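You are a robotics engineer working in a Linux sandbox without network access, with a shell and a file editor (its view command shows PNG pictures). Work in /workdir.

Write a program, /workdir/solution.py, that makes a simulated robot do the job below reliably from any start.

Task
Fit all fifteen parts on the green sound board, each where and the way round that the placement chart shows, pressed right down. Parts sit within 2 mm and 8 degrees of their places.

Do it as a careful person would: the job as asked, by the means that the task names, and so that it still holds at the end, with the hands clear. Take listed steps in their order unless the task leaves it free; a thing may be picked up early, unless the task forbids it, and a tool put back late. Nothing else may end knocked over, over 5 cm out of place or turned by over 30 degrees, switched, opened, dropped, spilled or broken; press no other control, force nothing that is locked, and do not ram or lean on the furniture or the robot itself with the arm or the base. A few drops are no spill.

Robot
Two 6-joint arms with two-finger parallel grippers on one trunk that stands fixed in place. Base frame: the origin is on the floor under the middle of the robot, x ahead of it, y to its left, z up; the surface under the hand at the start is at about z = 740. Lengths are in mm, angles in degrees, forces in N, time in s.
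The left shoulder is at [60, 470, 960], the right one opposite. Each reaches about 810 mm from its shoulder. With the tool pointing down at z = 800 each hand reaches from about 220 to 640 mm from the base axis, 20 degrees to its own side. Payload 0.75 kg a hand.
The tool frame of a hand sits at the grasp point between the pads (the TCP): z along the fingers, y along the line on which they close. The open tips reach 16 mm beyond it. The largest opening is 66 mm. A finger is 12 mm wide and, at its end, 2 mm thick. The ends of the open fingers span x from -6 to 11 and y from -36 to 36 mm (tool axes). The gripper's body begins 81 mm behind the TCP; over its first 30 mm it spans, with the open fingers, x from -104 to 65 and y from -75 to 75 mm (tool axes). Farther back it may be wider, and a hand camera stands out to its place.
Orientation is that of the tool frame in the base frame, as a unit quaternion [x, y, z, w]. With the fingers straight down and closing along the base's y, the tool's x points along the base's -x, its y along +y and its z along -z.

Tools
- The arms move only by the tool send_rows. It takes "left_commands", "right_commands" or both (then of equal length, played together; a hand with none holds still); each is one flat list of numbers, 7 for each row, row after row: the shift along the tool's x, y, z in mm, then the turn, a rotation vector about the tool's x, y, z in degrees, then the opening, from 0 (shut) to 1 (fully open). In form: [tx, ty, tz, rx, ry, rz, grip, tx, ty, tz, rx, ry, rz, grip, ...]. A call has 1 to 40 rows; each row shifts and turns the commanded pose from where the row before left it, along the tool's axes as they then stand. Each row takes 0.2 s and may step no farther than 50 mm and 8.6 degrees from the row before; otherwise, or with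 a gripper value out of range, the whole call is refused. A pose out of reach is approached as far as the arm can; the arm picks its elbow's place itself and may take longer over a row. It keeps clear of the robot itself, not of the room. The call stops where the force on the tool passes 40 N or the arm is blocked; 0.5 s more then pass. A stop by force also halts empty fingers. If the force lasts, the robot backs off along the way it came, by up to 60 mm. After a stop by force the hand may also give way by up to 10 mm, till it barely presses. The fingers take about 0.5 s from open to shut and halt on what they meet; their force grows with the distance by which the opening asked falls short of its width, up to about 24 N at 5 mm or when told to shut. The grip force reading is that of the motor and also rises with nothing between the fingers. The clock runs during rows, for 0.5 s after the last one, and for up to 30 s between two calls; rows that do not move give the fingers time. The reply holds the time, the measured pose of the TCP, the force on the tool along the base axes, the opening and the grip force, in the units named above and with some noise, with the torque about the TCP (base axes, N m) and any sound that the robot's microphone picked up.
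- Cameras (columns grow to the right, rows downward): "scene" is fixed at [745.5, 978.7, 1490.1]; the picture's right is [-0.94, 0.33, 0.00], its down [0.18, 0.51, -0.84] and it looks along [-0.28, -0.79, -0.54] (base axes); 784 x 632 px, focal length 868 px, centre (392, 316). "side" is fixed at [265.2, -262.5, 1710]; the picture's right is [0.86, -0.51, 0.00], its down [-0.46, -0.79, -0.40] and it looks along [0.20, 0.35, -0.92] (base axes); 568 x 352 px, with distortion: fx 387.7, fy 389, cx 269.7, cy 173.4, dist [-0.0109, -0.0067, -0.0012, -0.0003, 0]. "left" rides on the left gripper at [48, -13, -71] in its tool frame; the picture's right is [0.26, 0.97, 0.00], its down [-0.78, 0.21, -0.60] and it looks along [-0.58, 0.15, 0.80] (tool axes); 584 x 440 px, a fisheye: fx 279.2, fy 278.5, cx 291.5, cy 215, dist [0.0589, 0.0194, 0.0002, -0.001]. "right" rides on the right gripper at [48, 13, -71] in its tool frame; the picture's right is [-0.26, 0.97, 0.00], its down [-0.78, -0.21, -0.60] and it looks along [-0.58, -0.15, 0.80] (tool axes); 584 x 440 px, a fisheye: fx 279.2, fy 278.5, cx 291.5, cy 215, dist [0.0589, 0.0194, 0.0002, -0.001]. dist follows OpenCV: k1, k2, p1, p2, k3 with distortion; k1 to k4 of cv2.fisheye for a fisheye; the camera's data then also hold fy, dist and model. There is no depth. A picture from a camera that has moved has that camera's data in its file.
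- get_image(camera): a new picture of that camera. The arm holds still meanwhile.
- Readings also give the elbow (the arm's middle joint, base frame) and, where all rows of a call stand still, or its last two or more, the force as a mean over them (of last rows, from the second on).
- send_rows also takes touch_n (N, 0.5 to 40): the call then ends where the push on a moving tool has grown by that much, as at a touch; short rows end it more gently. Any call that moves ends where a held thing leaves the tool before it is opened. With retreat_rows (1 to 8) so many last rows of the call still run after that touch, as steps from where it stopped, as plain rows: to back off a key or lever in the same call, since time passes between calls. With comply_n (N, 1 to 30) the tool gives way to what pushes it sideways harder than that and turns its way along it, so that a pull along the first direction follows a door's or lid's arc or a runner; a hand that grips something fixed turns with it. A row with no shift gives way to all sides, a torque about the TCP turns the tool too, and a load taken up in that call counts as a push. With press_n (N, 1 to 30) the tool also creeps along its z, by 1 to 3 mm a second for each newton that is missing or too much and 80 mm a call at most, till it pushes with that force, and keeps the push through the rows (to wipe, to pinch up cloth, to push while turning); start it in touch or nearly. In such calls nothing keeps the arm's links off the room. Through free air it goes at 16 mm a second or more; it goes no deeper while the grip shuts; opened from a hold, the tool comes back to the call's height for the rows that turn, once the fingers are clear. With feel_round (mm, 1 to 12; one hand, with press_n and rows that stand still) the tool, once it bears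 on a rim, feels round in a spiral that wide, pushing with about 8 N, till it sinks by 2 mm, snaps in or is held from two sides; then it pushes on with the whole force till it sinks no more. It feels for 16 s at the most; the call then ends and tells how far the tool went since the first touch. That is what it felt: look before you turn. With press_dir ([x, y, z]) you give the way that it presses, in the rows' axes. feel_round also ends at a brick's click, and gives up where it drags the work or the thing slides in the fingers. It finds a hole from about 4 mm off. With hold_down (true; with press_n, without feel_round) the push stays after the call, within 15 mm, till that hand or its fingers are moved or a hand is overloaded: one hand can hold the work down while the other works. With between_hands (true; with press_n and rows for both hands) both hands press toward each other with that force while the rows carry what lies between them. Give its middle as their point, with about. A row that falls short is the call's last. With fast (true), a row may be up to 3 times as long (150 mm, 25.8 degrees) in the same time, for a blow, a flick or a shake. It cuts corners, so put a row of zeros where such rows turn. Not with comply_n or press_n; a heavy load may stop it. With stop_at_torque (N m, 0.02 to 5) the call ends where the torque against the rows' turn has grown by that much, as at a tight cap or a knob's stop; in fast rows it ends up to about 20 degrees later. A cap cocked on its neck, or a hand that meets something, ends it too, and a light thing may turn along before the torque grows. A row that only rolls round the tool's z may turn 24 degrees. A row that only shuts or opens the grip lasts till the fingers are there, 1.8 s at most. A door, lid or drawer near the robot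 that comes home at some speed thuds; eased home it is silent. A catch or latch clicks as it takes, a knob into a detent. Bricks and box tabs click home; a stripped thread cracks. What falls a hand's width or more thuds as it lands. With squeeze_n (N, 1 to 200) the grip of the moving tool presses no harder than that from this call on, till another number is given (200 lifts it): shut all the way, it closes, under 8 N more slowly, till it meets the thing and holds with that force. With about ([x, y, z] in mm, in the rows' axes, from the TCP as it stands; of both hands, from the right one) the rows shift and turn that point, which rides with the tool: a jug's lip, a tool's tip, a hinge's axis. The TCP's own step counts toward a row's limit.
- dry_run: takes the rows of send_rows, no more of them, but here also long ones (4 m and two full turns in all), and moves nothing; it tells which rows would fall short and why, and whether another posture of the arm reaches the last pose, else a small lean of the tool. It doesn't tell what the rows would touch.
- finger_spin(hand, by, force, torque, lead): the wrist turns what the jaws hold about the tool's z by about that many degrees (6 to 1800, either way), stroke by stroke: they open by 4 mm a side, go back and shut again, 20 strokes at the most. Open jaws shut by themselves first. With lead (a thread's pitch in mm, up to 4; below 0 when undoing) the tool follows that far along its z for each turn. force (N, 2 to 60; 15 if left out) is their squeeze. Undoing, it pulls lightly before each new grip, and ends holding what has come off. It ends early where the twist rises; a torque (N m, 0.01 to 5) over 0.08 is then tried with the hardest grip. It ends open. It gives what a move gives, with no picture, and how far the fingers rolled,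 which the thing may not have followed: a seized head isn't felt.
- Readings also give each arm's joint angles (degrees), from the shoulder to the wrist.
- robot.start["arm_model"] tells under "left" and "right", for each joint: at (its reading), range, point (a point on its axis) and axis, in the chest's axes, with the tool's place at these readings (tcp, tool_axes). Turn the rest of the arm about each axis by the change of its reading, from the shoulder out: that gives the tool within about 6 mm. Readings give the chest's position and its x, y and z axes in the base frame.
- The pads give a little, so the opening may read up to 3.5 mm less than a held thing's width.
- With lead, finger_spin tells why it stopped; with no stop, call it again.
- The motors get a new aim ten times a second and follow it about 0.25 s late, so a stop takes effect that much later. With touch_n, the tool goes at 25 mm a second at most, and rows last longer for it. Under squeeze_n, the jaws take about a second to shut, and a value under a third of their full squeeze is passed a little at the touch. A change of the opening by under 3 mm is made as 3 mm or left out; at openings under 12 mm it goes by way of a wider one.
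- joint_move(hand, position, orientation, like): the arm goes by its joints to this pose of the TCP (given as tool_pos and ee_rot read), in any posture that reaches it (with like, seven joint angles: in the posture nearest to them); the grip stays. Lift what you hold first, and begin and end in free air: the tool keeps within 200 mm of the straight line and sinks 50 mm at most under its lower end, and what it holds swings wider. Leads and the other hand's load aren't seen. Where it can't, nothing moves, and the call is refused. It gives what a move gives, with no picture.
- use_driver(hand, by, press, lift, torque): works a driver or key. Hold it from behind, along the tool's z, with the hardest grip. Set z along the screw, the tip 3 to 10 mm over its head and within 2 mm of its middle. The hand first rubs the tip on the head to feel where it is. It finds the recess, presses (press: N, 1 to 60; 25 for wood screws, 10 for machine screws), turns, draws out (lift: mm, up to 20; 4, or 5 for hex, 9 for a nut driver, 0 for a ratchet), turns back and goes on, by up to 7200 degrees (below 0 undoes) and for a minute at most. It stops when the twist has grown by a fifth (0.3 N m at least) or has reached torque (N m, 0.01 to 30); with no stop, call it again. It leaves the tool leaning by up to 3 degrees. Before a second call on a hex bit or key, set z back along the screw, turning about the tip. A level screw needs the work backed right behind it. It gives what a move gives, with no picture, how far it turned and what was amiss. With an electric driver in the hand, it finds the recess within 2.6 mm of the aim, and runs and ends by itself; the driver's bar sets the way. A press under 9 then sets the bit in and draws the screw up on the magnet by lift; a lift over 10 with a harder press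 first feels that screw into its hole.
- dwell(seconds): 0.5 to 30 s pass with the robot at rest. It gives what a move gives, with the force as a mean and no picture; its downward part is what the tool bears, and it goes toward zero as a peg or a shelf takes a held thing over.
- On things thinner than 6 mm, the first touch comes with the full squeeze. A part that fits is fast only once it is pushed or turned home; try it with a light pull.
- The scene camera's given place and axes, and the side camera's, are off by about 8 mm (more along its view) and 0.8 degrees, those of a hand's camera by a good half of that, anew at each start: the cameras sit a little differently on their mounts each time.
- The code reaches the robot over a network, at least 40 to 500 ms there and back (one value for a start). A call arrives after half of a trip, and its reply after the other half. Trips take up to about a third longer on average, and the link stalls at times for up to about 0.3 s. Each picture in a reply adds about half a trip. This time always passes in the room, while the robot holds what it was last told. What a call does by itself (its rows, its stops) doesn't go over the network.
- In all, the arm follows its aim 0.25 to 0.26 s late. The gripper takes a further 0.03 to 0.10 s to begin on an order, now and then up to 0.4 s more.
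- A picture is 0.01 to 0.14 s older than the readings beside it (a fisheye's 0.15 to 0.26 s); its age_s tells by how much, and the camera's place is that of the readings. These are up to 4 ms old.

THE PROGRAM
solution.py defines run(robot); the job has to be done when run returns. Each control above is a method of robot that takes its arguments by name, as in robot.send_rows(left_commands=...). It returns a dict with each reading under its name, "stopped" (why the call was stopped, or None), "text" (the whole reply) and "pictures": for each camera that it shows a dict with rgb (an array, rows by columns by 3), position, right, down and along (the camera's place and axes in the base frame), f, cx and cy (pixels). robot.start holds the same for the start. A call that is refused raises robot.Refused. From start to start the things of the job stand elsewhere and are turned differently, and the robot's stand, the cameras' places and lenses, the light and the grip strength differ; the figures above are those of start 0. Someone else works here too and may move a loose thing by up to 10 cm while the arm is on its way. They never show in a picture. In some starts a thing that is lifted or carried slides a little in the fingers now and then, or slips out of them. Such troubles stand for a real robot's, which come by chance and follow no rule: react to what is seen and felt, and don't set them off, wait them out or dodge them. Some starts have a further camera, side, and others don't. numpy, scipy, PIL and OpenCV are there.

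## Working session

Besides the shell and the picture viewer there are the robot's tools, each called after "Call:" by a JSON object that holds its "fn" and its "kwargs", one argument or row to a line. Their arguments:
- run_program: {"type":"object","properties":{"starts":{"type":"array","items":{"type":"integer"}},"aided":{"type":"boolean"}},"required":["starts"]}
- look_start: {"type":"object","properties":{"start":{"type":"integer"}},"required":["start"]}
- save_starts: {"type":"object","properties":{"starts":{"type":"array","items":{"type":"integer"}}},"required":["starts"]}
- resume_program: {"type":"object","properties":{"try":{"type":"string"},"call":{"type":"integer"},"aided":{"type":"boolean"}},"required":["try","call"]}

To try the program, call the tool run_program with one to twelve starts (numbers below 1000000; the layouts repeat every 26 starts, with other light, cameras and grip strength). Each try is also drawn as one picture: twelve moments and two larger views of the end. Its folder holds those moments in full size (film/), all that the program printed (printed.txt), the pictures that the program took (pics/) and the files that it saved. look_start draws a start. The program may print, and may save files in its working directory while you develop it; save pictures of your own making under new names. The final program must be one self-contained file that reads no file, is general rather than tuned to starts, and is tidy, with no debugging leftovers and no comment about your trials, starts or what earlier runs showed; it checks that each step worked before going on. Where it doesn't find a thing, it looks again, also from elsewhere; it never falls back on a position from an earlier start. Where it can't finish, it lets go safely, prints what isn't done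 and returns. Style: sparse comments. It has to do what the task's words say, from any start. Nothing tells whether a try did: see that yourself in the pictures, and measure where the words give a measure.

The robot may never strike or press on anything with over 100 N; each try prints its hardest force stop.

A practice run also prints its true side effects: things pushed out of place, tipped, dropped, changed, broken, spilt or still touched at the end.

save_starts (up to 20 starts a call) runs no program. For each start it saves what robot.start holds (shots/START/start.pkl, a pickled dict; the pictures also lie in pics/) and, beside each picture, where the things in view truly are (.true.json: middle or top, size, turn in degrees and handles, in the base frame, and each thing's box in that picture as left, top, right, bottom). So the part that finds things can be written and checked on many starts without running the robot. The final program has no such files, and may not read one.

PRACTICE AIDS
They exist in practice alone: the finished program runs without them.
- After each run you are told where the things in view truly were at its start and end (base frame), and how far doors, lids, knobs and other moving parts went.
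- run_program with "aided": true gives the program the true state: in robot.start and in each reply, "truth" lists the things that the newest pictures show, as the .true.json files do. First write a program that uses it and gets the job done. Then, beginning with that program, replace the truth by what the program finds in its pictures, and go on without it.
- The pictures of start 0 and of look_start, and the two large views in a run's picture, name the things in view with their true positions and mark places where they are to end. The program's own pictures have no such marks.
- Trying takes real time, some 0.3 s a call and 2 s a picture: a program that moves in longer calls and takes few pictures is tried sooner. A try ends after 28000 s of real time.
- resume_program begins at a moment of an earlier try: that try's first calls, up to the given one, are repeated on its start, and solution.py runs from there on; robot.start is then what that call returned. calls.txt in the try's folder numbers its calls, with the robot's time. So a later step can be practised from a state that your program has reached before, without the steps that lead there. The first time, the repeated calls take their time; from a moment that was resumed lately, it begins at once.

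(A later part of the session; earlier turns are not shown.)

```bash
cd /workdir && cat src/g_bench.py src/h_arm.py
```

```text
# ---------------------------------------------------------------- what lies on the table

AREA = (220, 800, -680, 560)


def clear_pixels(view, mount, width):
    """Where a hand camera sees past its own fingers."""
    pixels = np.indices(view.free.shape)[::-1, ::4, ::4].transpose(1, 2, 0) + 1.5
    hidden = gripper(width).cast(np.eye(4), mount[:3, 3], view.at(mount).rays(pixels))[1] >= 0
    hidden |= norm(pixels - view.c, axis=-1) > 1.17 * view.f[0]
    hidden = cv2.dilate(hidden.astype(np.uint8), np.ones((3, 3)))
    return view.free & (1 - cv2.resize(hidden, view.free.shape[::-1], interpolation=cv2.INTER_NEAREST))


def cells(points):
    """Indices into a map of the area with one cell a millimetre."""
    i = np.clip(points[..., 0] - AREA[0] + .5, 0, AREA[1] - AREA[0])
    j = np.clip(points[..., 1] - AREA[2] + .5, 0, AREA[3] - AREA[2])
    return i.astype(int), j.astype(int)


def relief(things):
    """Map of the heights of the things' tops."""
    heights = np.full((AREA[1] - AREA[0] + 1, AREA[3] - AREA[2] + 1), TABLE, np.float32)
    for thing in things:
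        corners = apply(thing.T, thing.shape.corners)
        low, high = np.floor(corners.min(0)), np.ceil(corners.max(0))
        points, eye = grid(low[0], high[0], low[1], high[1], 1, TABLE), thing.centre + 3000 * Z
        depth = thing.shape.cast(thing.T, eye, points - eye)[0]
        heights[cells(points)] = np.maximum(heights[cells(points)], eye[2] - depth * (eye[2] - TABLE))
    return heights


def find_pads(views):
    points, votes = grid(*AREA, 3, TABLE + 12), 0
    for view in views:
        r, g, b = (view.sample(points) * view.gains).transpose(2, 0, 1)
        pale = (np.minimum(g, b) > 115) & (r > .75 * g)
        votes = votes + (2. * pale - 1) * view.sample(points, view.free) * 300 / norm(points - view.T[:3, 3], axis=-1)
    offsets, scores = grid(-117, 117, -117, 117, 3), []
    for yaw in range(-90, 90, 3):
        outside = (abs(offsets @ rz(yaw))[..., :2] - PAD.high[:2]).max(-1)
        inner, rim = outside < 0, (outside >= 0) & (outside < 12)
        scores.append(cv2.filter2D(np.tanh(votes), -1, inner / inner.sum() - rim / rim.sum()))
    scores, pads = np.array(scores), []
    while len(pads) < 2 and scores.max() > 1.2:
        k, i, j = np.unravel_index(scores.argmax(), scores.shape)
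        pad = Thing("pad", PAD, frame(points[i, j] - 12 * Z, rz(3 * k - 90)))
        scores[:, norm(points - points[i, j], axis=-1) < 95] = 0
        patches = [facing(v, pad, [], 8) for v in nearest(views, pad.centre, 60)[:4]]
        pads.append(slide(pad, patches, 1.2))
    return pads


def nearest(views, point, radius):
    """The views that show the place, the best first."""
    rated = [(norm(v.T[:3, 3] - point) / (v.sees(point, radius) + .01) ** 2, v) for v in views]
    return [v for rate, v in sorted(rated, key=lambda r: r[0]) if rate < 900]


def slide(thing, patches, step=.4):
    """The thing shifted and turned on the level till it fits the pictures."""
    def vary(x):
        return thing.moved([x[0], x[1], 0, 0, 0, x[2]])
    return vary(align(patches, vary, [4, 4, 8], [step, step, 2], 8))


def strangeness(views, points, things):
    """Positive where the pictures agree that something unknown is at the points; and how well they see there."""
    total, weights = 0, 1e-6
    for view in views:
        patch = Patch(view, points, things)
        weight = patch.valid * (250 / norm(patch.rays, axis=-1)) ** 2
        total, weights = total + weight * np.clip(1.5 - patch.known, -6, 2.5), weights + weight
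    return total / weights, weights


def odd_places(views, things):
    """Guessed heights of the big unknown things, and the small unknown spots with their strength, strongest first."""
    points = grid(*AREA, 2)
    points[..., 2] = relief(things)[::2, ::2] + 6
    odd, weights = strangeness(views, points, things)
    mask = ((odd > 0) | (weights < .2)).astype(np.uint8)
    big = cv2.morphologyEx(cv2.morphologyEx(mask, cv2.MORPH_CLOSE, disc(2)), cv2.MORPH_OPEN, disc(9))
    _, labels, stats, _ = cv2.connectedComponentsWithStats(big)
    big[stats[labels, cv2.CC_STAT_AREA] < 700] = 0
    clutter = TABLE + big * np.minimum(20 + 4.4 * cv2.distanceTransform(big, cv2.DIST_L2, 5), 220)
    mass = blur((mask & (1 - cv2.dilate(big, disc(2)))).astype(np.float32), 3) * np.minimum(weights, 1)
    spots = []
    while mass.max() > .12 and len(spots) < 40:
        spots.append((mass.max(), points[np.unravel_index(mass.argmax(), mass.shape)]))
        mass[norm((points - spots[-1][1])[..., :2], axis=-1) < 20] = 0
    return clutter.repeat(2, 0).repeat(2, 1)[:-1, :-1], spots


def red_spot(views, things):
    """Where on the pads a thin red board shows best."""
    points, red = grid(*AREA, 2, TABLE + 34), 0
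    for view in views:
        logs = np.log(view.sample(points) * view.gains + 12)
        steep = (view.T[2, 3] - points[..., 2]) / norm(view.T[:3, 3] - points, axis=-1)
        red = red + (likelihood(logs, *COLOURS["red"]) > 2) * view.sample(points, view.free) * steep ** 6
    red = blur(red * (abs(relief(things)[::2, ::2] - TABLE - PAD.high[2]) < 1), 4)
    return [(1, points[np.unravel_index(red.argmax(), red.shape)] - 16 * Z)] * int(red.max() > .005)


def relocated(part, view, things):
    """The part where one picture shows it, near where it was thought to be, and how well it matches there."""
    wide = facing(view, part, things, 14, 1.6)
    moved = climb(lambda x: part.moved([x[0], x[1], 0, 0, 0, x[2]]), [wide], [3, 3, 4], 6)
    fits = [slide(start, [facing(view, start, things, 5)]) for start in (part, moved)]
    stays, moves = rate([wide], fits)
    best = fits[int(moves > stays + .06 * abs(stays))]
    return best, match(wide, best)


@functools.cache
def lying(kind, roll):
    """A part's axes on its side, with the face up that a hand leaning toward that azimuth is on."""
    shape = PARTS[kind]
    return max((ry(90 + tilt) @ rz(-roll) for tilt in range(-18, 19)),
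               key=lambda R: ((shape.hull - Z * shape.high[2] / 2) @ R[2]).min())


def resting(kind, R, place):
    """The part with these axes, its body over the place and its lowest point at the place's height."""
    shape = PARTS[kind]
    p = place - R[:, 2] * shape.high[2] / 2
    return Thing(kind, shape, frame([p[0], p[1], place[2] - (shape.hull @ R[2]).min()], R))


def footing(place, heights):
    """The levels on which a part may rest at the place, and whether it may lean on an edge."""
    near, around = (heights[cells(grid(-r, r, -r, r, 4) + place)] for r in (4, 20))
    levels = [level for level in (TABLE, TABLE + PAD.high[2], BOARD_TOP) if (abs(near - level) < 1).any()]
    return levels or [BOARD_TOP], np.ptp(around) > 5


def rough_fits(place, levels, beside_edge, views, things, kinds):
    """The best fit near the place for each way that each kind can rest, the best first."""
    step, reach = 1.5, 7
    points = grid(-33, 33, -33, 33, step) + np.r_[place[:2], np.mean(levels) + 8]
    patches, inner = [Patch(view, points, things) for view in views], len(points) - 2 * reach
    windows = [np.lib.stride_tricks.sliding_window_view(p.evidence, (inner, inner), (1, 2))
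               .reshape(len(COLOURS), -1, inner * inner) for p in patches]
    fits = []
    for kind, level in itertools.product(kinds, levels):
        rolls = range(0, 180 if kind in EITHER_WAY else 360, 45 if kind in ROUND else 90)
        rests = [(lying(kind, roll), 0) for roll in (rolls[:1] if kind in ROUND & EITHER_WAY else rolls)]
        if beside_edge and level == levels[0]:
            rests += [(ry(24) @ R, 0) for R, _ in rests]
        upright = [(np.eye(3), PIN)] if level > TABLE + 5 else [(np.eye(3), 0)] * (kind == "buzzer")
        for R, sunk in rests + [(rx(180), 0)] + upright:
            tries = [resting(kind, rz(yaw) @ R, np.r_[place[:2], level - sunk]) for yaw in range(0, 360, 18)]
            frames, total = np.array([t.T for t in tries]), 0
            for patch, window in zip(patches, windows):
                depth, facet = PARTS[kind].cast(frames, patch.eye, patch.rays[reach:-reach, reach:-reach])
                colours = np.where(patch.eye[2] + depth * patch.rays[0, 0, 2] > level - 1, facet // 8, -1)
                for c in set(PARTS[kind].colours):
                    total = total + (colours == c).reshape(len(tries), -1).astype(np.float32) @ window[c].T
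            k, i, j = np.unravel_index(total.argmax(), (len(tries), 2 * reach + 1, 2 * reach + 1))
            fits.append((total.max(), tries[k].moved([(i - reach) * step, (j - reach) * step, 0, 0, 0, 0])))
    return sorted(fits, key=lambda fit: -fit[0])


def refined(thing, views, things, rounds=7):
    patches = [facing(view, thing, things, 5) for view in views]
    return thing.moved(align(patches, thing.moved, [2, 2, 2, 5, 5, 5], [.4, .4, .4, 2, 2, 2], rounds))


def same_pose(a, b):
    turns = [np.eye(3), rz(180)] if a.kind in EITHER_WAY else [np.eye(3)]
    return a.kind == b.kind and min(norm(turn_of(a.T[:3, :3].T @ b.T[:3, :3] @ R)) for R in turns) < 35


def look_alikes(thing):
    turns = list(Rotation.create_group("O").as_matrix())
    if thing.kind in ROUND:
        turns = [R @ rz(roll) for R in (np.eye(3), rx(180)) for roll in range(0, 360, 12)]
    return [thing.turned(R) for R in turns]


def settle(thing, patches, beside_edge):
    """The thing slid, turned and rolled as its support allows till its colours fit."""
    across = np.cross(Z, thing.T[:3, 2]) * beside_edge

    def vary(x):
        return thing.turned(rz(x[4] * (thing.kind in ROUND))).moved([*x[:3], *(x[3] * Z + x[5] * across)])
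    return climb(vary, patches, [1.5, 1.5, .3 + beside_edge, 8, 20, 6])


def recognise(candidates, beside_edge, views, things):
    """The part that explains the pictures best, its score, and its lead over the next best, which is also given."""
    around = Thing("", Shape(rod("mat", 17, 17)), frame(candidates[0].centre))
    coarse, fine = ([facing(view, around, things, 2, size) for view in views] for size in (2.6, .9))
    climbed = [settle(thing, coarse, beside_edge) for thing in candidates]
    scores = np.array([rate(coarse, [thing])[0] for thing in climbed])
    rated, seen = [], []
    for k in np.argsort(-scores)[:3]:
        if scores[k] >= scores.max() - .15 * abs(scores.max()) and not any(same_pose(climbed[k], t) for t in seen):
            seen.append(refined(climbed[k], views, things))
            alike = [t for t in look_alikes(seen[-1]) if t.hull[:, 2].min() > TABLE - 4] + seen[-1:]
            alike = [alike[i] for i in np.argsort(-rate(coarse, alike))[:12]]
            rated += zip(rate(fine, alike), alike)
    for _ in range(2):
        score, best = max(rated, key=lambda r: r[0])
        rival_score, rival = max([r for r in rated if not same_pose(r[1], best)] + [(0, best)], key=lambda r: r[0])
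        for thing in (best, rival):
            if not any(thing is t for t in seen):
                seen.append(refined(thing, views, things, 4))
                rated = [r for r in rated if r[1] is not thing] + [(rate(fine, seen[-1:])[0], seen[-1])]
    return best, score, score - rival_score, rival


def levelled(part, levels):
    """The part put square on its support, where it nearly is so."""
    roll = heading(-part.T[2, :3])
    roll = round(roll) if part.kind in ROUND else 90 * round(roll / 90)
    up = max((lying(part.kind, roll % 360)[2], Z, -Z), key=lambda up: up @ part.T[2, :3])
    tilt = np.degrees(np.cross(part.T[:3, :3] @ up, Z))
    square = part.moved(np.r_[0, 0, 0, tilt])
    drop = min((square.hull[:, 2].min() - level + sunk for level in levels for sunk in (0, PIN * (up[2] > .99))), key=abs)
    return square.moved([0, 0, -drop, 0, 0, 0]) if norm(tilt) < 7 and abs(drop) < 2.5 else part


def telling(a, b, sights):
    """For each line of sight, how differently the two things look along it."""
    counts = []
    for sight in sights:
        eye, across = a.centre - 150 * sight, np.linalg.svd(sight[None])[2][1:]
        rays = 150 * sight + grid(-18, 18, -18, 18, 1.2)[..., :2] @ across
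        one, other = (t.shape.cast(t.T, eye, rays)[1] // 8 for t in (a, b))
        counts.append((one != other).sum())
    return np.array(counts) / (max(counts) + 1)


# ---------------------------------------------------------------- a part in the hand, in the tool's frame

def squeezed(held, width):
    """The part once the fingers have squared and centred it; they may have passed its pins by."""
    closing = held.T[1, :3]
    normal = np.round(closing / abs(closing).max() * .5001)
    if held.kind in ROUND and not normal[2]:
        normal = np.r_[closing[:2], 0] / norm(closing[:2])
    held = held.moved(np.r_[0, 0, 0, np.degrees(np.cross(held.T[:3, :3] @ normal, Y))])
    across = min(held.hull[:, 1], held.hull[held.shape.hull[:, 2] > -1, 1], key=lambda y: abs(np.ptp(y) - width - 1))
    return held.moved([0, -(across.max() + across.min()) / 2, 0, 0, 0, 0]), np.ptp(across)


def slipped(held, x):
    return held.turned(rz(x[3] * (held.kind in ROUND))).moved([x[0], x[4], x[1], x[5], x[2], x[6]])


def align_held(held, shots):
    """The part lined up with the shots, and patches of them that are put right."""
    patches = [facing(view, held, things, 5) for view, things in shots]
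    x = align(patches, lambda x: slipped(held, x), [2, 2, 5, 10, .25, .7, .7], [.4, .4, 2, 4, .4, 2, 2], 8)
    held = slipped(held, x)
    return held, [facing(view.at(shifted(view.T, -p.shift)), held, things, 5) for (view, things), p in zip(shots, patches)]


def best_alike(held, patches):
    """The way round in which the part fits the patches best, and its score."""
    alike = [t for t in look_alikes(held) if abs(np.ptp(t.hull[:, 1]) - np.ptp(held.hull[:, 1])) < 2.5]
    leads = np.array([rate([patch], alike) - rate([patch], [held]) for patch in patches])
    bonus = [np.clip(held.lead, 250, 1200) * same_pose(t, held) + 60 * np.allclose(t.T, held.T) for t in alike]
    # The hand's own camera looks against the light, so each of the other pictures must agree to a change.
    best = alike[np.where(leads[1:].min(0) > -150, leads.sum(0) + bonus, -np.inf).argmax()]
    return best, rate(patches, [best])[0]


def fit_held(held, shots):
    """The part as these views, each with the things round it, show it in the fingers."""
    coarse = [facing(view, held, things, 12, 1.6) for view, things in shots]
    found = climb(lambda x: slipped(held, np.r_[x, 0, 0, 0]), coarse, [2.5, 2.5, 10, 8], 7)
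    apart = norm(gap(found.T, held.T) / [1, 1, 1, 4, 4, 4]) > 2
    fits, scores = zip(*(best_alike(*align_held(start, shots)) for start in [held, found][:1 + apart]))
    return align_held(fits[int(scores[-1] > scores[0] + .06 * abs(scores[0]))], shots)[0]


# ---------------------------------------------------------------- an arm

class Setback(Exception):
    """A step did not work; the arm is where the step left it."""


class Arm:
    """Moves by joint angles, allowing for the joints' sag, play and give."""

    PLAY = np.array([.125, .85, .32, .1, .19, .13])
    SAG = np.array([0, -.45, .1, 0, 0, 0])
    STIFFNESS = np.array([43, 265, 227, 30, 37, 10.0])
    REST = np.array([0, -10, 100, 0, 85, 0.0])

    def __init__(self, robot, hand):
        self.robot, self.hand, self.cal = robot, hand, Calibration(hand)
        self.opening, self.snapped, self.held, self.origin, self.tints = WIDEST, False, None, None, []
        self.read(robot.start)
        self.aim, self.slack = self.q.copy(), np.zeros(6)
        camera = fk(hand, self.q) @ nominal_mount(hand)
        self.camera_bias = np.array(robot.start["pictures"][hand]["position"]) - camera[:3, 3]

    def read(self, reply):
        h = self.hand
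        T = frame(reply[h + "_tool_pos"], Rotation.from_quat(reply[h + "_ee_rot"]).as_matrix())
        self.q = self.cal.polish(np.array(reply[h + "_joint angles"])[[0, 1, 3, 4, 5, 6]], T)
        self.width = reply[h + "_width"]
        self.snapped |= "snap" in reply.get("text", "")

    @property
    def pose(self):
        return self.cal.tool(self.q)

    @property
    def parked(self):
        return abs(self.q - self.REST).max() < 8

    def rows_to(self, aim, pace):
        count = int(abs(aim - self.aim).max() / 12) + 1
        while True:
            poses = [fk(self.hand, q) for q in np.linspace(self.aim, aim, count + 1)]
            steps = [inverse(a) @ b for a, b in zip(poses, poses[1:])]
            rows = [np.r_[s[:3, 3], turn_of(s[:3, :3]), self.opening / WIDEST] for s in steps]
            excess = max(max(norm(r[:3]) / pace, norm(r[3:6]) / 8.5) for r in rows)
            if excess <= 1:
                return rows
            count = int(count * excess) + 1

    def send(self, aims, pace=48, rest=0):
        rows = []
        for aim in aims:
            rows += self.rows_to(aim, pace)
            self.aim = aim
        rows += [np.r_[np.zeros(6), self.opening / WIDEST]] * rest
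        for i in range(0, len(rows), 40):
            reply = self.robot.send_rows(**{self.hand + "_commands": np.ravel(rows[i:i + 40]).round(5).tolist()})
            self.read(reply)
            if reply["stopped"]:
                self.aim, self.slack = self.q.copy(), np.zeros(6)
                raise Setback(f"the {self.hand} arm stopped: {reply['stopped']}")

    def grip(self, opening):
        self.opening = min(opening, WIDEST)
        self.send([], rest=3)

    def follow(self, path, pace=48, rest=3):
        """Go through these joint angles, each joint led by as much as it trails now."""
        if np.isnan(path).any() or leeway(path[-1]) < min(leeway(self.q), 0) - 2:
            raise Setback(f"out of the {self.hand} arm's reach")
        aims, last, lead = [], self.q, self.aim - self.q - self.slack
        for q in path:
            self.slack = np.where(abs(q - last) > .1, np.sign(q - last) * self.PLAY, self.slack)
            aims.append(q + lead + self.slack)
            last = q
        self.send(aims, pace, rest)
        self.aim, off = self.q + self.SAG + self.slack, gap(self.pose, self.cal.tool(last))
        if norm(off[:3]) > 30 or norm(off[3:]) > 6:
            raise Setback(f"the {self.hand} arm did not get where it was sent")

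    def straight(self, T, pace=12, rest=3):
        start = self.pose
        way = gap(T, start)
        shares = np.linspace(0, 1, int(norm(way[:3]) / 12) + 2)[1:]
        self.follow([self.cal.joints(nudged(start, way * share)) for share in shares], pace, rest)

    def glide(self, shift):
        """A small shift, ordered as a pure translation that also takes up the joints' play."""
        per_mm = np.linalg.solve(jacobian(self.hand, self.aim), np.eye(6)[:, :3])
        effect = self.cal.base[:3, :3] @ jacobian(self.hand, self.q + self.cal.zeros)[:3]
        order = np.zeros(3)
        for _ in range(150):
            wound = self.slack + per_mm @ order
            miss = shift - effect @ (wound - np.clip(wound, -.9 * self.PLAY, .9 * self.PLAY)
                                     - self.slack + np.clip(self.slack, -.9 * self.PLAY, .9 * self.PLAY))
            if norm(miss) < .12:
                break
            order += .5 * miss
        aim = ik(self.hand, shifted(fk(self.hand, self.aim), order))
        if np.isnan(aim).any():
            raise Setback(f"out of the {self.hand} arm's reach")
        self.slack = np.clip(self.slack + aim - self.aim, -self.PLAY, self.PLAY)
        self.send([aim], rest=2)

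    def lower(self, point, target):
        """Bring a point of the tool down on the target in ever smaller steps; the height left when it stalls."""
        lost, waits, touching = 0, 0, self.aim
        out = (target - shoulder(self.hand)) * [1, 1, 0]
        out /= norm(out)
        for _ in range(20):
            miss = target - apply(self.pose, point)
            if miss[2] > -.45 or lost > 6.5:
                break
            drop, side = max(-.42 * miss[2], .9), .65 * miss * [1, 1, 0] + .08 * out
            if miss[2] > -3.2 and norm(miss[:2]) > .6 and waits < 5:
                drop, waits = 0, waits + 1
            # The shoulder has much play, so a step inward must also sink for it not to reverse.
            drop = min(max(drop, -1.7 * side @ out), -miss[2])
            self.glide(side + out * max(-side @ out - drop / 1.7, 0) - drop * Z)
            lost = max(lost + drop - (target - apply(self.pose, point))[2] + miss[2], 0)
            touching = self.aim if lost < 2.5 else touching
        if lost > 4.5:
            self.send([touching], rest=1)
        return (apply(self.pose, point) - target)[2]

    def caught(self):
        """Lift gently; whether what is held stays down."""
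        aim, slack, before = self.aim, self.slack, self.pose
        self.glide(9 * Z)
        if (self.pose - before)[2, 3] > 3:
            return False
        self.send([aim], rest=2)
        self.slack = slack
        return True

    def look(self):
        view = View(self.robot.get_image(camera=self.hand)["pictures"][self.hand])
        read = shifted(view.T, -self.camera_bias) @ inverse(nominal_mount(self.hand))
        self.q = self.cal.polish(self.q, read)
        self.tints.append(view.gains / view.gains[1])
        view.gains = view.gains[1] * np.median(self.tints, 0)
        view.T, view.free = self.pose @ self.cal.mount, clear_pixels(view, self.cal.mount, self.width)
        return view


class Push:
    """Bears down with a point of an arm's tool, kept over a target, till a snap is heard."""

    def __init__(self, arm, point, target):
        self.arm, self.point, self.target, self.axes = arm, point, target, arm.pose[:3, :3]
        self.lead, self.aside, self.force, self.twist = arm.aim - arm.q, np.zeros(3), 1.5, 0
        self.deepest = self.depth

    @property
    def depth(self):
        return (self.target - apply(self.arm.pose, self.point))[2]

    def bear(self, twist):
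        """Push, turned by the twist about the upright; whether the point sank."""
        arm, self.deepest = self.arm, max(self.deepest, self.depth)
        self.aside += .5 * (self.target - apply(arm.pose, self.point)) * [1, 1, 0]
        self.aside /= max(norm(self.aside) / 3, 1)
        place = self.target + self.aside - (self.deepest + 1) * Z
        turns = [rz(t) @ self.axes for t in np.linspace(self.twist, twist, int(abs(twist - self.twist) / 1.6) + 2)]
        path = arm.cal.joints(np.array([frame(place - R @ self.point, R) for R in turns]))
        if arm.snapped or np.isnan(path).any():
            return False
        give = np.degrees(np.degrees(jacobian(arm.hand, path[-1])[2]) / 1000 * (1 - self.force) / arm.STIFFNESS)
        aims, way = path + self.lead + give, path[-1] - path[0]
        play = np.where(abs(way) > .1, np.sign(way) * arm.PLAY - arm.slack, 0)
        turning = list(aims[1:] + play) if twist != self.twist else []
        if not turning or leeway(aims).min() > -1:
            arm.send(np.minimum(turning + [aims[-1]], HIGH + 1), rest=2)
            self.twist = twist
        return self.depth > self.deepest + .5

    def sink(self, most, deepest=PIN + 2):
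        """Push ever harder up to this force, but gently while the point sinks, since the soft arm would shoot aside."""
        while self.depth < deepest and not self.arm.snapped:
            if not self.bear(self.twist):
                if self.force >= most:
                    return
                self.force = min(self.force + (2 if self.force < 5 else 1), most)

    def ease(self):
        self.arm.send([self.arm.q + self.lead], rest=1)
```

```bash
cd /workdir && cat src/i_plan.py; cat ed.py; cat build.py
```

```text
# ---------------------------------------------------------------- planning

TIP = np.array([2, 0, 16.0])
HOVER = 45.0
REGRASP = 2.0
PLATFORM = (185, 858)


def gripper_points():
    """Points on the shut gripper, how they move with the opening, and the room that each wants beneath it."""
    points, depths = [], [-75, -48, -20, 0, 16]
    for z in (16, 13, 10, 6, 2, -3, -8, -14, -20, -27, -34, -41, -48, -57, -66, -75):
        low, high, inner, outer = (np.interp(z, depths, row) for row in (
            [-31, -29, -19, -11, -3.5], [29, 28, 16, 11.5, 7.5], [6, 5, 3, 1, 0], [26, 26, 19, 9, 1.5]))
        ring = [(x, outer) for x in np.linspace(low, high, int((high - low) / 7) + 2)]
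        ring += [(x, y) for x in (low, high) for y in np.linspace(inner, outer, int(outer / 8) + 2)[:-1]]
        points += [(x, side * y, z, side / 2) for x, y in ring for side in (-1, 1)]
    for xs, ys, zs in (((-21, 21), np.linspace(-77, 77, 14), (-102, -74)), ((43, 65), (-26, -13, 0, 13, 26), (-95, -72)),
                       ((-104, -80, -60), (-24, -12, 0, 12, 24), (-95,)), ((-116,), (-24, -12, 0, 12, 24), (-105, -143)),
                       ((-45, 45), (-30, -10, 10, 30), (-130, -165, -200))):
        points += [(x, y, z, 0) for x, y, z in itertools.product(xs, ys, zs)]
    points = np.array(points, np.float32)
    return points[:, :3], points[:, 3:] * Y.astype(np.float32), np.interp(points[:, 2], [-60, 10], [5, 1])


class Space:
    """Tells where a gripper has room, coming from straight above."""

    POINTS, SPREAD, BENEATH = gripper_points()
    # Spare opening, room to the sides and beneath, and the cost of making do with them.
    FITS = ((7, 4, 0, 0), (5, 2, 0, .35), (3.5, 1, 0, 1), (3.5, 1, -1.2, 3.5))

    def __init__(self, heights):
        self.heights, self.grown = heights, {}

    def over(self, points, side):
        if side not in self.grown:
            self.grown[side] = cv2.dilate(self.heights, disc(side))
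        return points[..., 2] - np.where(points[..., 0] < PLATFORM[0], PLATFORM[1], self.grown[side][cells(points)])

    def room(self, poses, openings, side):
        """The least height of each gripper over what lies within side of it."""
        poses, openings = poses.astype(np.float32), np.broadcast_to(openings, len(poses)).astype(np.float32)
        least = np.empty(len(poses))
        for i in range(0, len(poses), 500):
            T, opening = poses[i:i + 500], openings[i:i + 500, None, None]
            points = (self.POINTS + opening * self.SPREAD) @ T[:, :3, :3].swapaxes(1, 2) + T[:, None, :3, 3]
            least[i:i + 500] = (self.over(points, side) - self.BENEATH).min(1)
        return least

    def costs(self, arms, poses, widths, pushing=False, grace=0):
        """For each arm and pose the cost of gripping or letting go there, and for each pose the opening."""
        keys = np.round(np.c_[poses[:, :3, 1:3].reshape(-1, 6) * 40, poses[:, :3, 3] * 2, widths] + .123)
        _, first, back = np.unique(keys @ np.sqrt(np.arange(2, 12) + np.pi), return_index=True, return_inverse=True)
        poses, widths, raised = poses[first], widths[first], poses[first]
        raised[:, 2, 3] += HOVER
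        qs = np.array([[arm.cal.joints(T) for T in (poses, raised)] for arm in arms])
        free = np.array([arm.cal.leeway(q).min(0) for arm, q in zip(arms, qs)])
        # A push needs shoulder travel in hand.
        strain = np.maximum(1 - free / 12, 0) ** 2 * 1.3 + 3 * np.maximum(.8 - free, 0)
        strain += pushing * 1.5 * np.fmax(qs[:, 0, :, 1] - HIGH[1] + 3, 0)
        tight, openings = np.full(len(poses), np.inf), np.zeros(len(poses))
        reached = free > -.9
        left = np.flatnonzero(reached.any(0) & (poses[:, 2, 2] < -.5 + grace / 8))
        for spare, side, beneath, cost in self.FITS:
            opening = np.maximum(widths[left] + spare, 12.5)
            fits = self.room(poses[left], opening, side) >= beneath - grace / 2
            tight[left[fits]], openings[left[fits]] = cost, opening[fits]
            left = left[~fits]
        return (np.where(reached, strain, np.inf) + tight)[:, back], openings[back]

    def open_spots(self, middle):
        """Free places on the mat, near the given one, to set a part down."""
        points = grid(290, 500, -420, 320, 10, TABLE)
        clear = cv2.distanceTransform((self.heights < TABLE + 1).astype(np.uint8), cv2.DIST_L2, 5)[cells(points)]
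        merit = np.where(clear > 32, np.minimum(clear, 75) - .16 * norm(points - middle, axis=-1), -np.inf)
        spots = []
        while len(spots) < 5 and merit.max() > -np.inf:
            spots.append(points[np.unravel_index(merit.argmax(), merit.shape)])
            merit[norm(points - spots[-1], axis=-1) < 55] = -np.inf
        return spots


@functools.lru_cache(16)
def grasps(kind, offset):
    """Tool frames in the part's frame, and for each the width held, a cost, and its azimuth."""
    shape, found = PARTS[kind], []
    tall = shape.high[2]
    for azimuth in range(offset, 360, 15 if kind in ROUND else 90):
        up, width = lying(kind, azimuth)[2], np.ptp(shape.hull @ rz(azimuth)[:, 1])
        table = (up, (shape.hull @ up).min() + 1.35)
        for lean, camera_up in itertools.product((22, 30, 38, 45, 51, 56, 61, 72, 90, 110, 128, 135, 142), (0, 1)):
            R = leaning(azimuth, lean, camera_up)
            usual = max(tall / 2 + 3 * R[2, 2], 5.5)
            for height in [usual] + [tall - 9] * int(lean < 65 and tall - 9 > usual + 2):
                def deepest(normal, floor):
                    return (height * normal[2] - 5.5 * abs(normal @ R[:, 0]) - floor) / max(-normal @ R[:, 2], .01)
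                standing = min(6, deepest(Z, 2) if lean < 90 else deepest(-Z, 1.35 - tall))
                depths = [min(standing, deepest(*table))]
                for depth in depths + [standing] * int(standing > depths[0] + 1.5):
                    cost = .08 * max(3 - depth, 0) + .02 * (height - usual) + .25 * (lean < 60 and not camera_up)
                    if depth > -3.6:
                        found.append((frame(height * Z + depth * R[:, 2] - R @ TIP, R), width, cost, azimuth))
    return [np.array(column) for column in zip(*found)]


def opposed(shape, frames):
    """For each grasp, whether its pads have opposite faces between them, so that the part is not squeezed out."""
    pad = np.array(list(itertools.product((-3, -.5, 2, 4.5, 7), [0], (9, 12.5, 15.5))))
    one, other = (shape.cast(np.linalg.inv(frames), eye, pad - eye)[1] for eye in (500 * Y, -500 * Y))
    return ((one >= 0) & (abs(one % 8 - other % 8) == 3)).sum(1) >= 2


def loose_grasps(part):
    """Like grasps, but askew, end to end or tilted: good only for moving a lying part into the open."""
    hull, middle = part.hull, apply(part.T, Z * part.shape.high[2] / 2)
    round_, found = part.kind in ROUND, []
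    for skew, lean, camera_up in itertools.product(range(0, 360, 15), (0, 14, 28, 39, 45, 51), (0, 1)):
        azimuth, off = heading(part.T[:3, 2]) + skew, abs(wrap(2 * skew)) / 2
        if round_ and 30 < off < 75:
            continue
        for tilt in (0, -12, 12, -24, 24) if round_ and off <= 15 else (0, -10, 10):
            R = turn(tilt * rz(azimuth)[:, 0]) @ leaning(azimuth, lean, camera_up)
            across = (hull - middle) @ R[:, 1]
            width, centre = np.ptp(across), middle + R[:, 1] * (across.max() + across.min()) / 2
            droop = 5.5 * abs(R[2, 0]) + (width / 2 + 4) * abs(R[2, 1])
            deep = min((centre[2] - droop - hull[:, 2].min() - 1.35) / -R[2, 2], 5)
            shallow = 1 if round_ or off > 45 else (centre[2] - 5.5 * abs(R[2, 0]) - hull[:, 2].max() + 7) / -R[2, 2]
            for depth, shift in itertools.product({deep, min(deep, shallow, 1)}, (0, -4, 4, 8)[:3 + (np.ptp(hull @ rz(azimuth)[:, 0]) > 27)]):
                if depth > (-.5 if round_ and off < 45 else -9):
                    tip = centre + depth * R[:, 2] + shift * rz(azimuth)[:, 0]
                    cost = min(off, 90 - off) / 25 + .6 * (off > 45) + abs(tilt) / (50 if round_ else 14)
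                    found.append((inverse(part.T) @ frame(tip - R @ TIP, R), width,
                                  cost + abs(shift) / 8 + .08 * max(3 - depth, 0)))
    frames, widths, fees = (np.array(column) for column in zip(*found))
    return frames, widths, fees + 2.5 * ~(opposed(part.shape, frames) | round_)


Step = collections.namedtuple("Step", "cost arm grasp opening goal release last")


class Route:
    """The cheapest way to seat a part, with stops on the mat to take it anew where needed."""

    def __init__(self, arms, space, part, seat, failed=()):
        self.arms, self.space, self.part, self.failed = arms, space, part, failed
        roll = int(heading(-part.T[2, :3]) + 360.5) % 15 if part.kind in ROUND else 0
        self.frames, self.widths, self.fees, self.azimuths = grasps(part.kind, roll)
        pick, self.openings = space.costs(arms, part.T @ self.frames, self.widths)
        self.pick = pick + self.fees + 2 * abs((part.T @ self.frames)[:, 2, 1]) + self.doubt(self.frames)
        self.seats = np.array([seat] + [seat @ frame(R=rz(180))] * (part.kind in EITHER_WAY))
        self.spots = space.open_spots([370, seat[1, 3] / 3, TABLE])
        self.risks = self.risks_of_play()

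    def risks_of_play(self):
        """For each arm, seat and grasp the cost of the chance that the part sits too askew to be fitted."""
        pitches = [self.frames @ frame(TIP - ry(a) @ TIP, ry(a)) for a in (-4, 4)]
        rolls = [frame(R=rz(a)) @ self.frames for a in (-12, 12) if self.part.kind in ROUND]
        tools = (frame(2 * Z) @ self.seats[:, None] @ np.array(pitches + rolls)[:, None]).reshape(-1, 4, 4)
        costs = self.space.costs(self.arms, tools, np.resize(self.widths, len(tools)), True, 1.2)[0]
        return .45 * np.isinf(costs).reshape(len(self.arms), -1, len(self.seats), len(self.frames)).sum(1)

    def doubt(self, frames):
        """The cost of resembling grasps that did not work."""
        return sum(1.2 * (((self.part.T @ frames)[:, :3, :3] * T[:3, :3]).sum((1, 2)) > 2.9) for T in self.failed)

    def first_step(self):
        """None when there is no way."""
        steps = [self.cheapest(self.pick, self.frames, self.openings, self.seats, self.widths, self.risks, True)]
        if steps[0].cost > REGRASP and self.spots:
            poses, values = self.stops()
            steps += [self.by_way_of(poses[:, :, r], values[..., r], self.pick, self.frames, self.openings, self.widths)
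                      for r in range(poses.shape[2]) if np.isfinite(values[..., r]).any()]
            if self.pick.min() > .7 and abs(self.part.T[2, 2]) < .7:
                r = (poses[0, 0, :, 2, :3] @ self.part.T[2, :3]).argmax()
                frames, widths, fees = loose_grasps(self.part)
                pick, openings = self.space.costs(self.arms, self.part.T @ frames, widths)
                pick += fees + .3 + self.doubt(frames)
                steps.append(self.by_way_of(poses[:, :, r], values[..., r], pick, frames, openings, widths, .45))
        best = min(steps, key=lambda step: step.cost)
        return best if np.isfinite(best.cost) else None

    def from_hand(self, arm, fallback):
        """The step that rests what the arm holds on the mat, if need be with the fallback's axes."""
        poses, values = self.stops()
        goals = [(poses[:, :, r], np.fmin(values[..., r], 20)) for r in range(poses.shape[2])]
        spare = np.array([[resting(self.part.kind, rz(yaw) @ fallback, spot).T for yaw in range(0, 360, 15)]
                          for spot in self.spots])
        pick, width = np.array([[0 if a is arm else np.inf] for a in self.arms]), np.ptp(arm.held.hull[:, 1:2], axis=0)
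        return min((self.by_way_of(*goal, pick, inverse(arm.held.T)[None], width, width, tilt)
                    for goal, tilt in [(goal, .2) for goal in goals] + [((spare, np.full(spare.shape[:2], 30)), 1)]),
                   key=lambda step: step.cost)

    def cheapest(self, pick, frames, openings, goals, widths, onward, last):
        tools = goals[:, None] @ frames
        put, releases = self.space.costs(self.arms, tools.reshape(-1, 4, 4), np.tile(widths, len(goals)), last)
        total = pick[:, None] + put.reshape(-1, *tools.shape[:2]) + onward
        a, k, g = np.unravel_index(total.argmin(), total.shape)
        return Step(total.min(), self.arms[a], frames[g], openings[g], goals[k], releases[k * len(frames) + g], last)

    def by_way_of(self, poses, values, pick, frames, openings, widths, tilt=.02):
        tools = frame([500, 0, poses[0, 0, 2, 3]], poses[0, 0, :3, :3]) @ frames
        suited = np.flatnonzero(np.isfinite(pick).any(0) & (tools[:, 2, 2] < -.55) & (abs(tools[:, 2, 1]) < tilt))
        suited = suited[Space(relief([])).room(tools[suited], widths[suited] + 3.5, 1) > -1.2]
        g = suited[np.argsort(pick[:, suited].min(0))[:16]]
        if not len(g):
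            return Step(np.inf, *[None] * 6)
        return self.cheapest(pick[:, g], frames[g], openings[g], poses.reshape(-1, 4, 4), widths[g],
                             values.reshape(-1, 1) + REGRASP, False)

    def stops(self):
        """Poses on the mat by spot, yaw and rest, and what it costs to seat the part from each."""
        kind, frames, arms = self.part.kind, self.frames, self.arms
        rests = [lying(kind, roll) for roll in np.unique(self.azimuths)] + [rx(180)] * (kind != "voice module")
        rests = np.array([resting(kind, R, 0 * Z).T for R in rests])
        tools = rests[:, None] @ frames
        rest, grasp = np.nonzero((tools[..., 2, 2] < -.55) & (abs(tools[..., 2, 1]) < .02))
        poses = np.array([[frame(spot, rz(yaw)) for yaw in range(0, 360, 15)] for spot in self.spots])[:, :, None] @ rests
        tools = poses[:, :, rest] @ frames[grasp]
        hold = self.space.costs(arms, tools.reshape(-1, 4, 4), np.tile(self.widths[grasp], len(self.spots) * 24))[0]
        hold = hold.reshape(len(arms), *tools.shape[:3])
        onward = np.stack([self.space.costs(arms, T @ frames, self.widths, True)[0] for T in self.seats], 1)
        onward = (onward + self.risks).min(1)
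        for _ in range(3):
            taken = (hold + self.fees[grasp] + onward[:, None, None, grasp]).min(0)
            values = np.stack([taken[..., rest == r].min(-1, initial=np.inf) for r in range(len(rests))], -1)
            # A part seldom lands just as meant, so its neighbours in yaw count too.
            values = .7 * values + .15 * sum(np.minimum(np.roll(values, k, 1), values + 2) for k in (-1, 1))
            values += .03 * np.arange(len(self.spots))[:, None, None]
            np.minimum.at(onward.T, grasp, (hold + values[..., rest] + REGRASP).min((1, 2)).T)
        return poses, values
def sub(f, a, b, n=1):
    p='/workdir/'+(f if '/' in f or f in ('xlog.py','dev.py','fake.py') else 'src/'+f); s=open(p).read()
    assert s.count(a)>=1 and (n==0 or s.count(a)==n), (f, a[:60], s.count(a))
    open(p,'w').write(s.replace(a,b))
def between(f, start, end, new):
    p='/workdir/'+(f if '/' in f or f in ('xlog.py','dev.py','fake.py') else 'src/'+f); s=open(p).read()
    i=s.index(start); j=s.index(end,i+1) if end else len(s)
    open(p,'w').write(s[:i]+new+s[j:])
import sys,glob,pickle,base64
# build.py            -> clean solution.py
# build.py "dict(..)" [try call] [extra.py] -> with the logging wrapper (and a restored state)
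s=''.join(open(f).read() for f in sorted(glob.glob('/workdir/src/[a-y]_*.py')))
a=sys.argv[1:];extra=[x for x in a if x.endswith('.py')];a=[x for x in a if x not in extra]
if a:
    s+=open('/workdir/xlog.py').read()+f'CFG.update({a[0]})\n'
    if len(a)>1:
        import zlib
        L=pickle.load(open(f'/workdir/runs/{a[1]}/log.pkl','rb'));S=dict(L['states'][int(a[2])],marks=None)
        s+=f"import zlib,base64\nCFG['restore']=zlib.decompress(base64.b64decode({base64.b64encode(zlib.compress(pickle.dumps((S,(L['marks'][0],[p.round() for p in L['marks'][1]])))))!r}))\n"
s+=''.join(open(f).read() for f in extra)
open('/workdir/solution.py','w').write(s)
```

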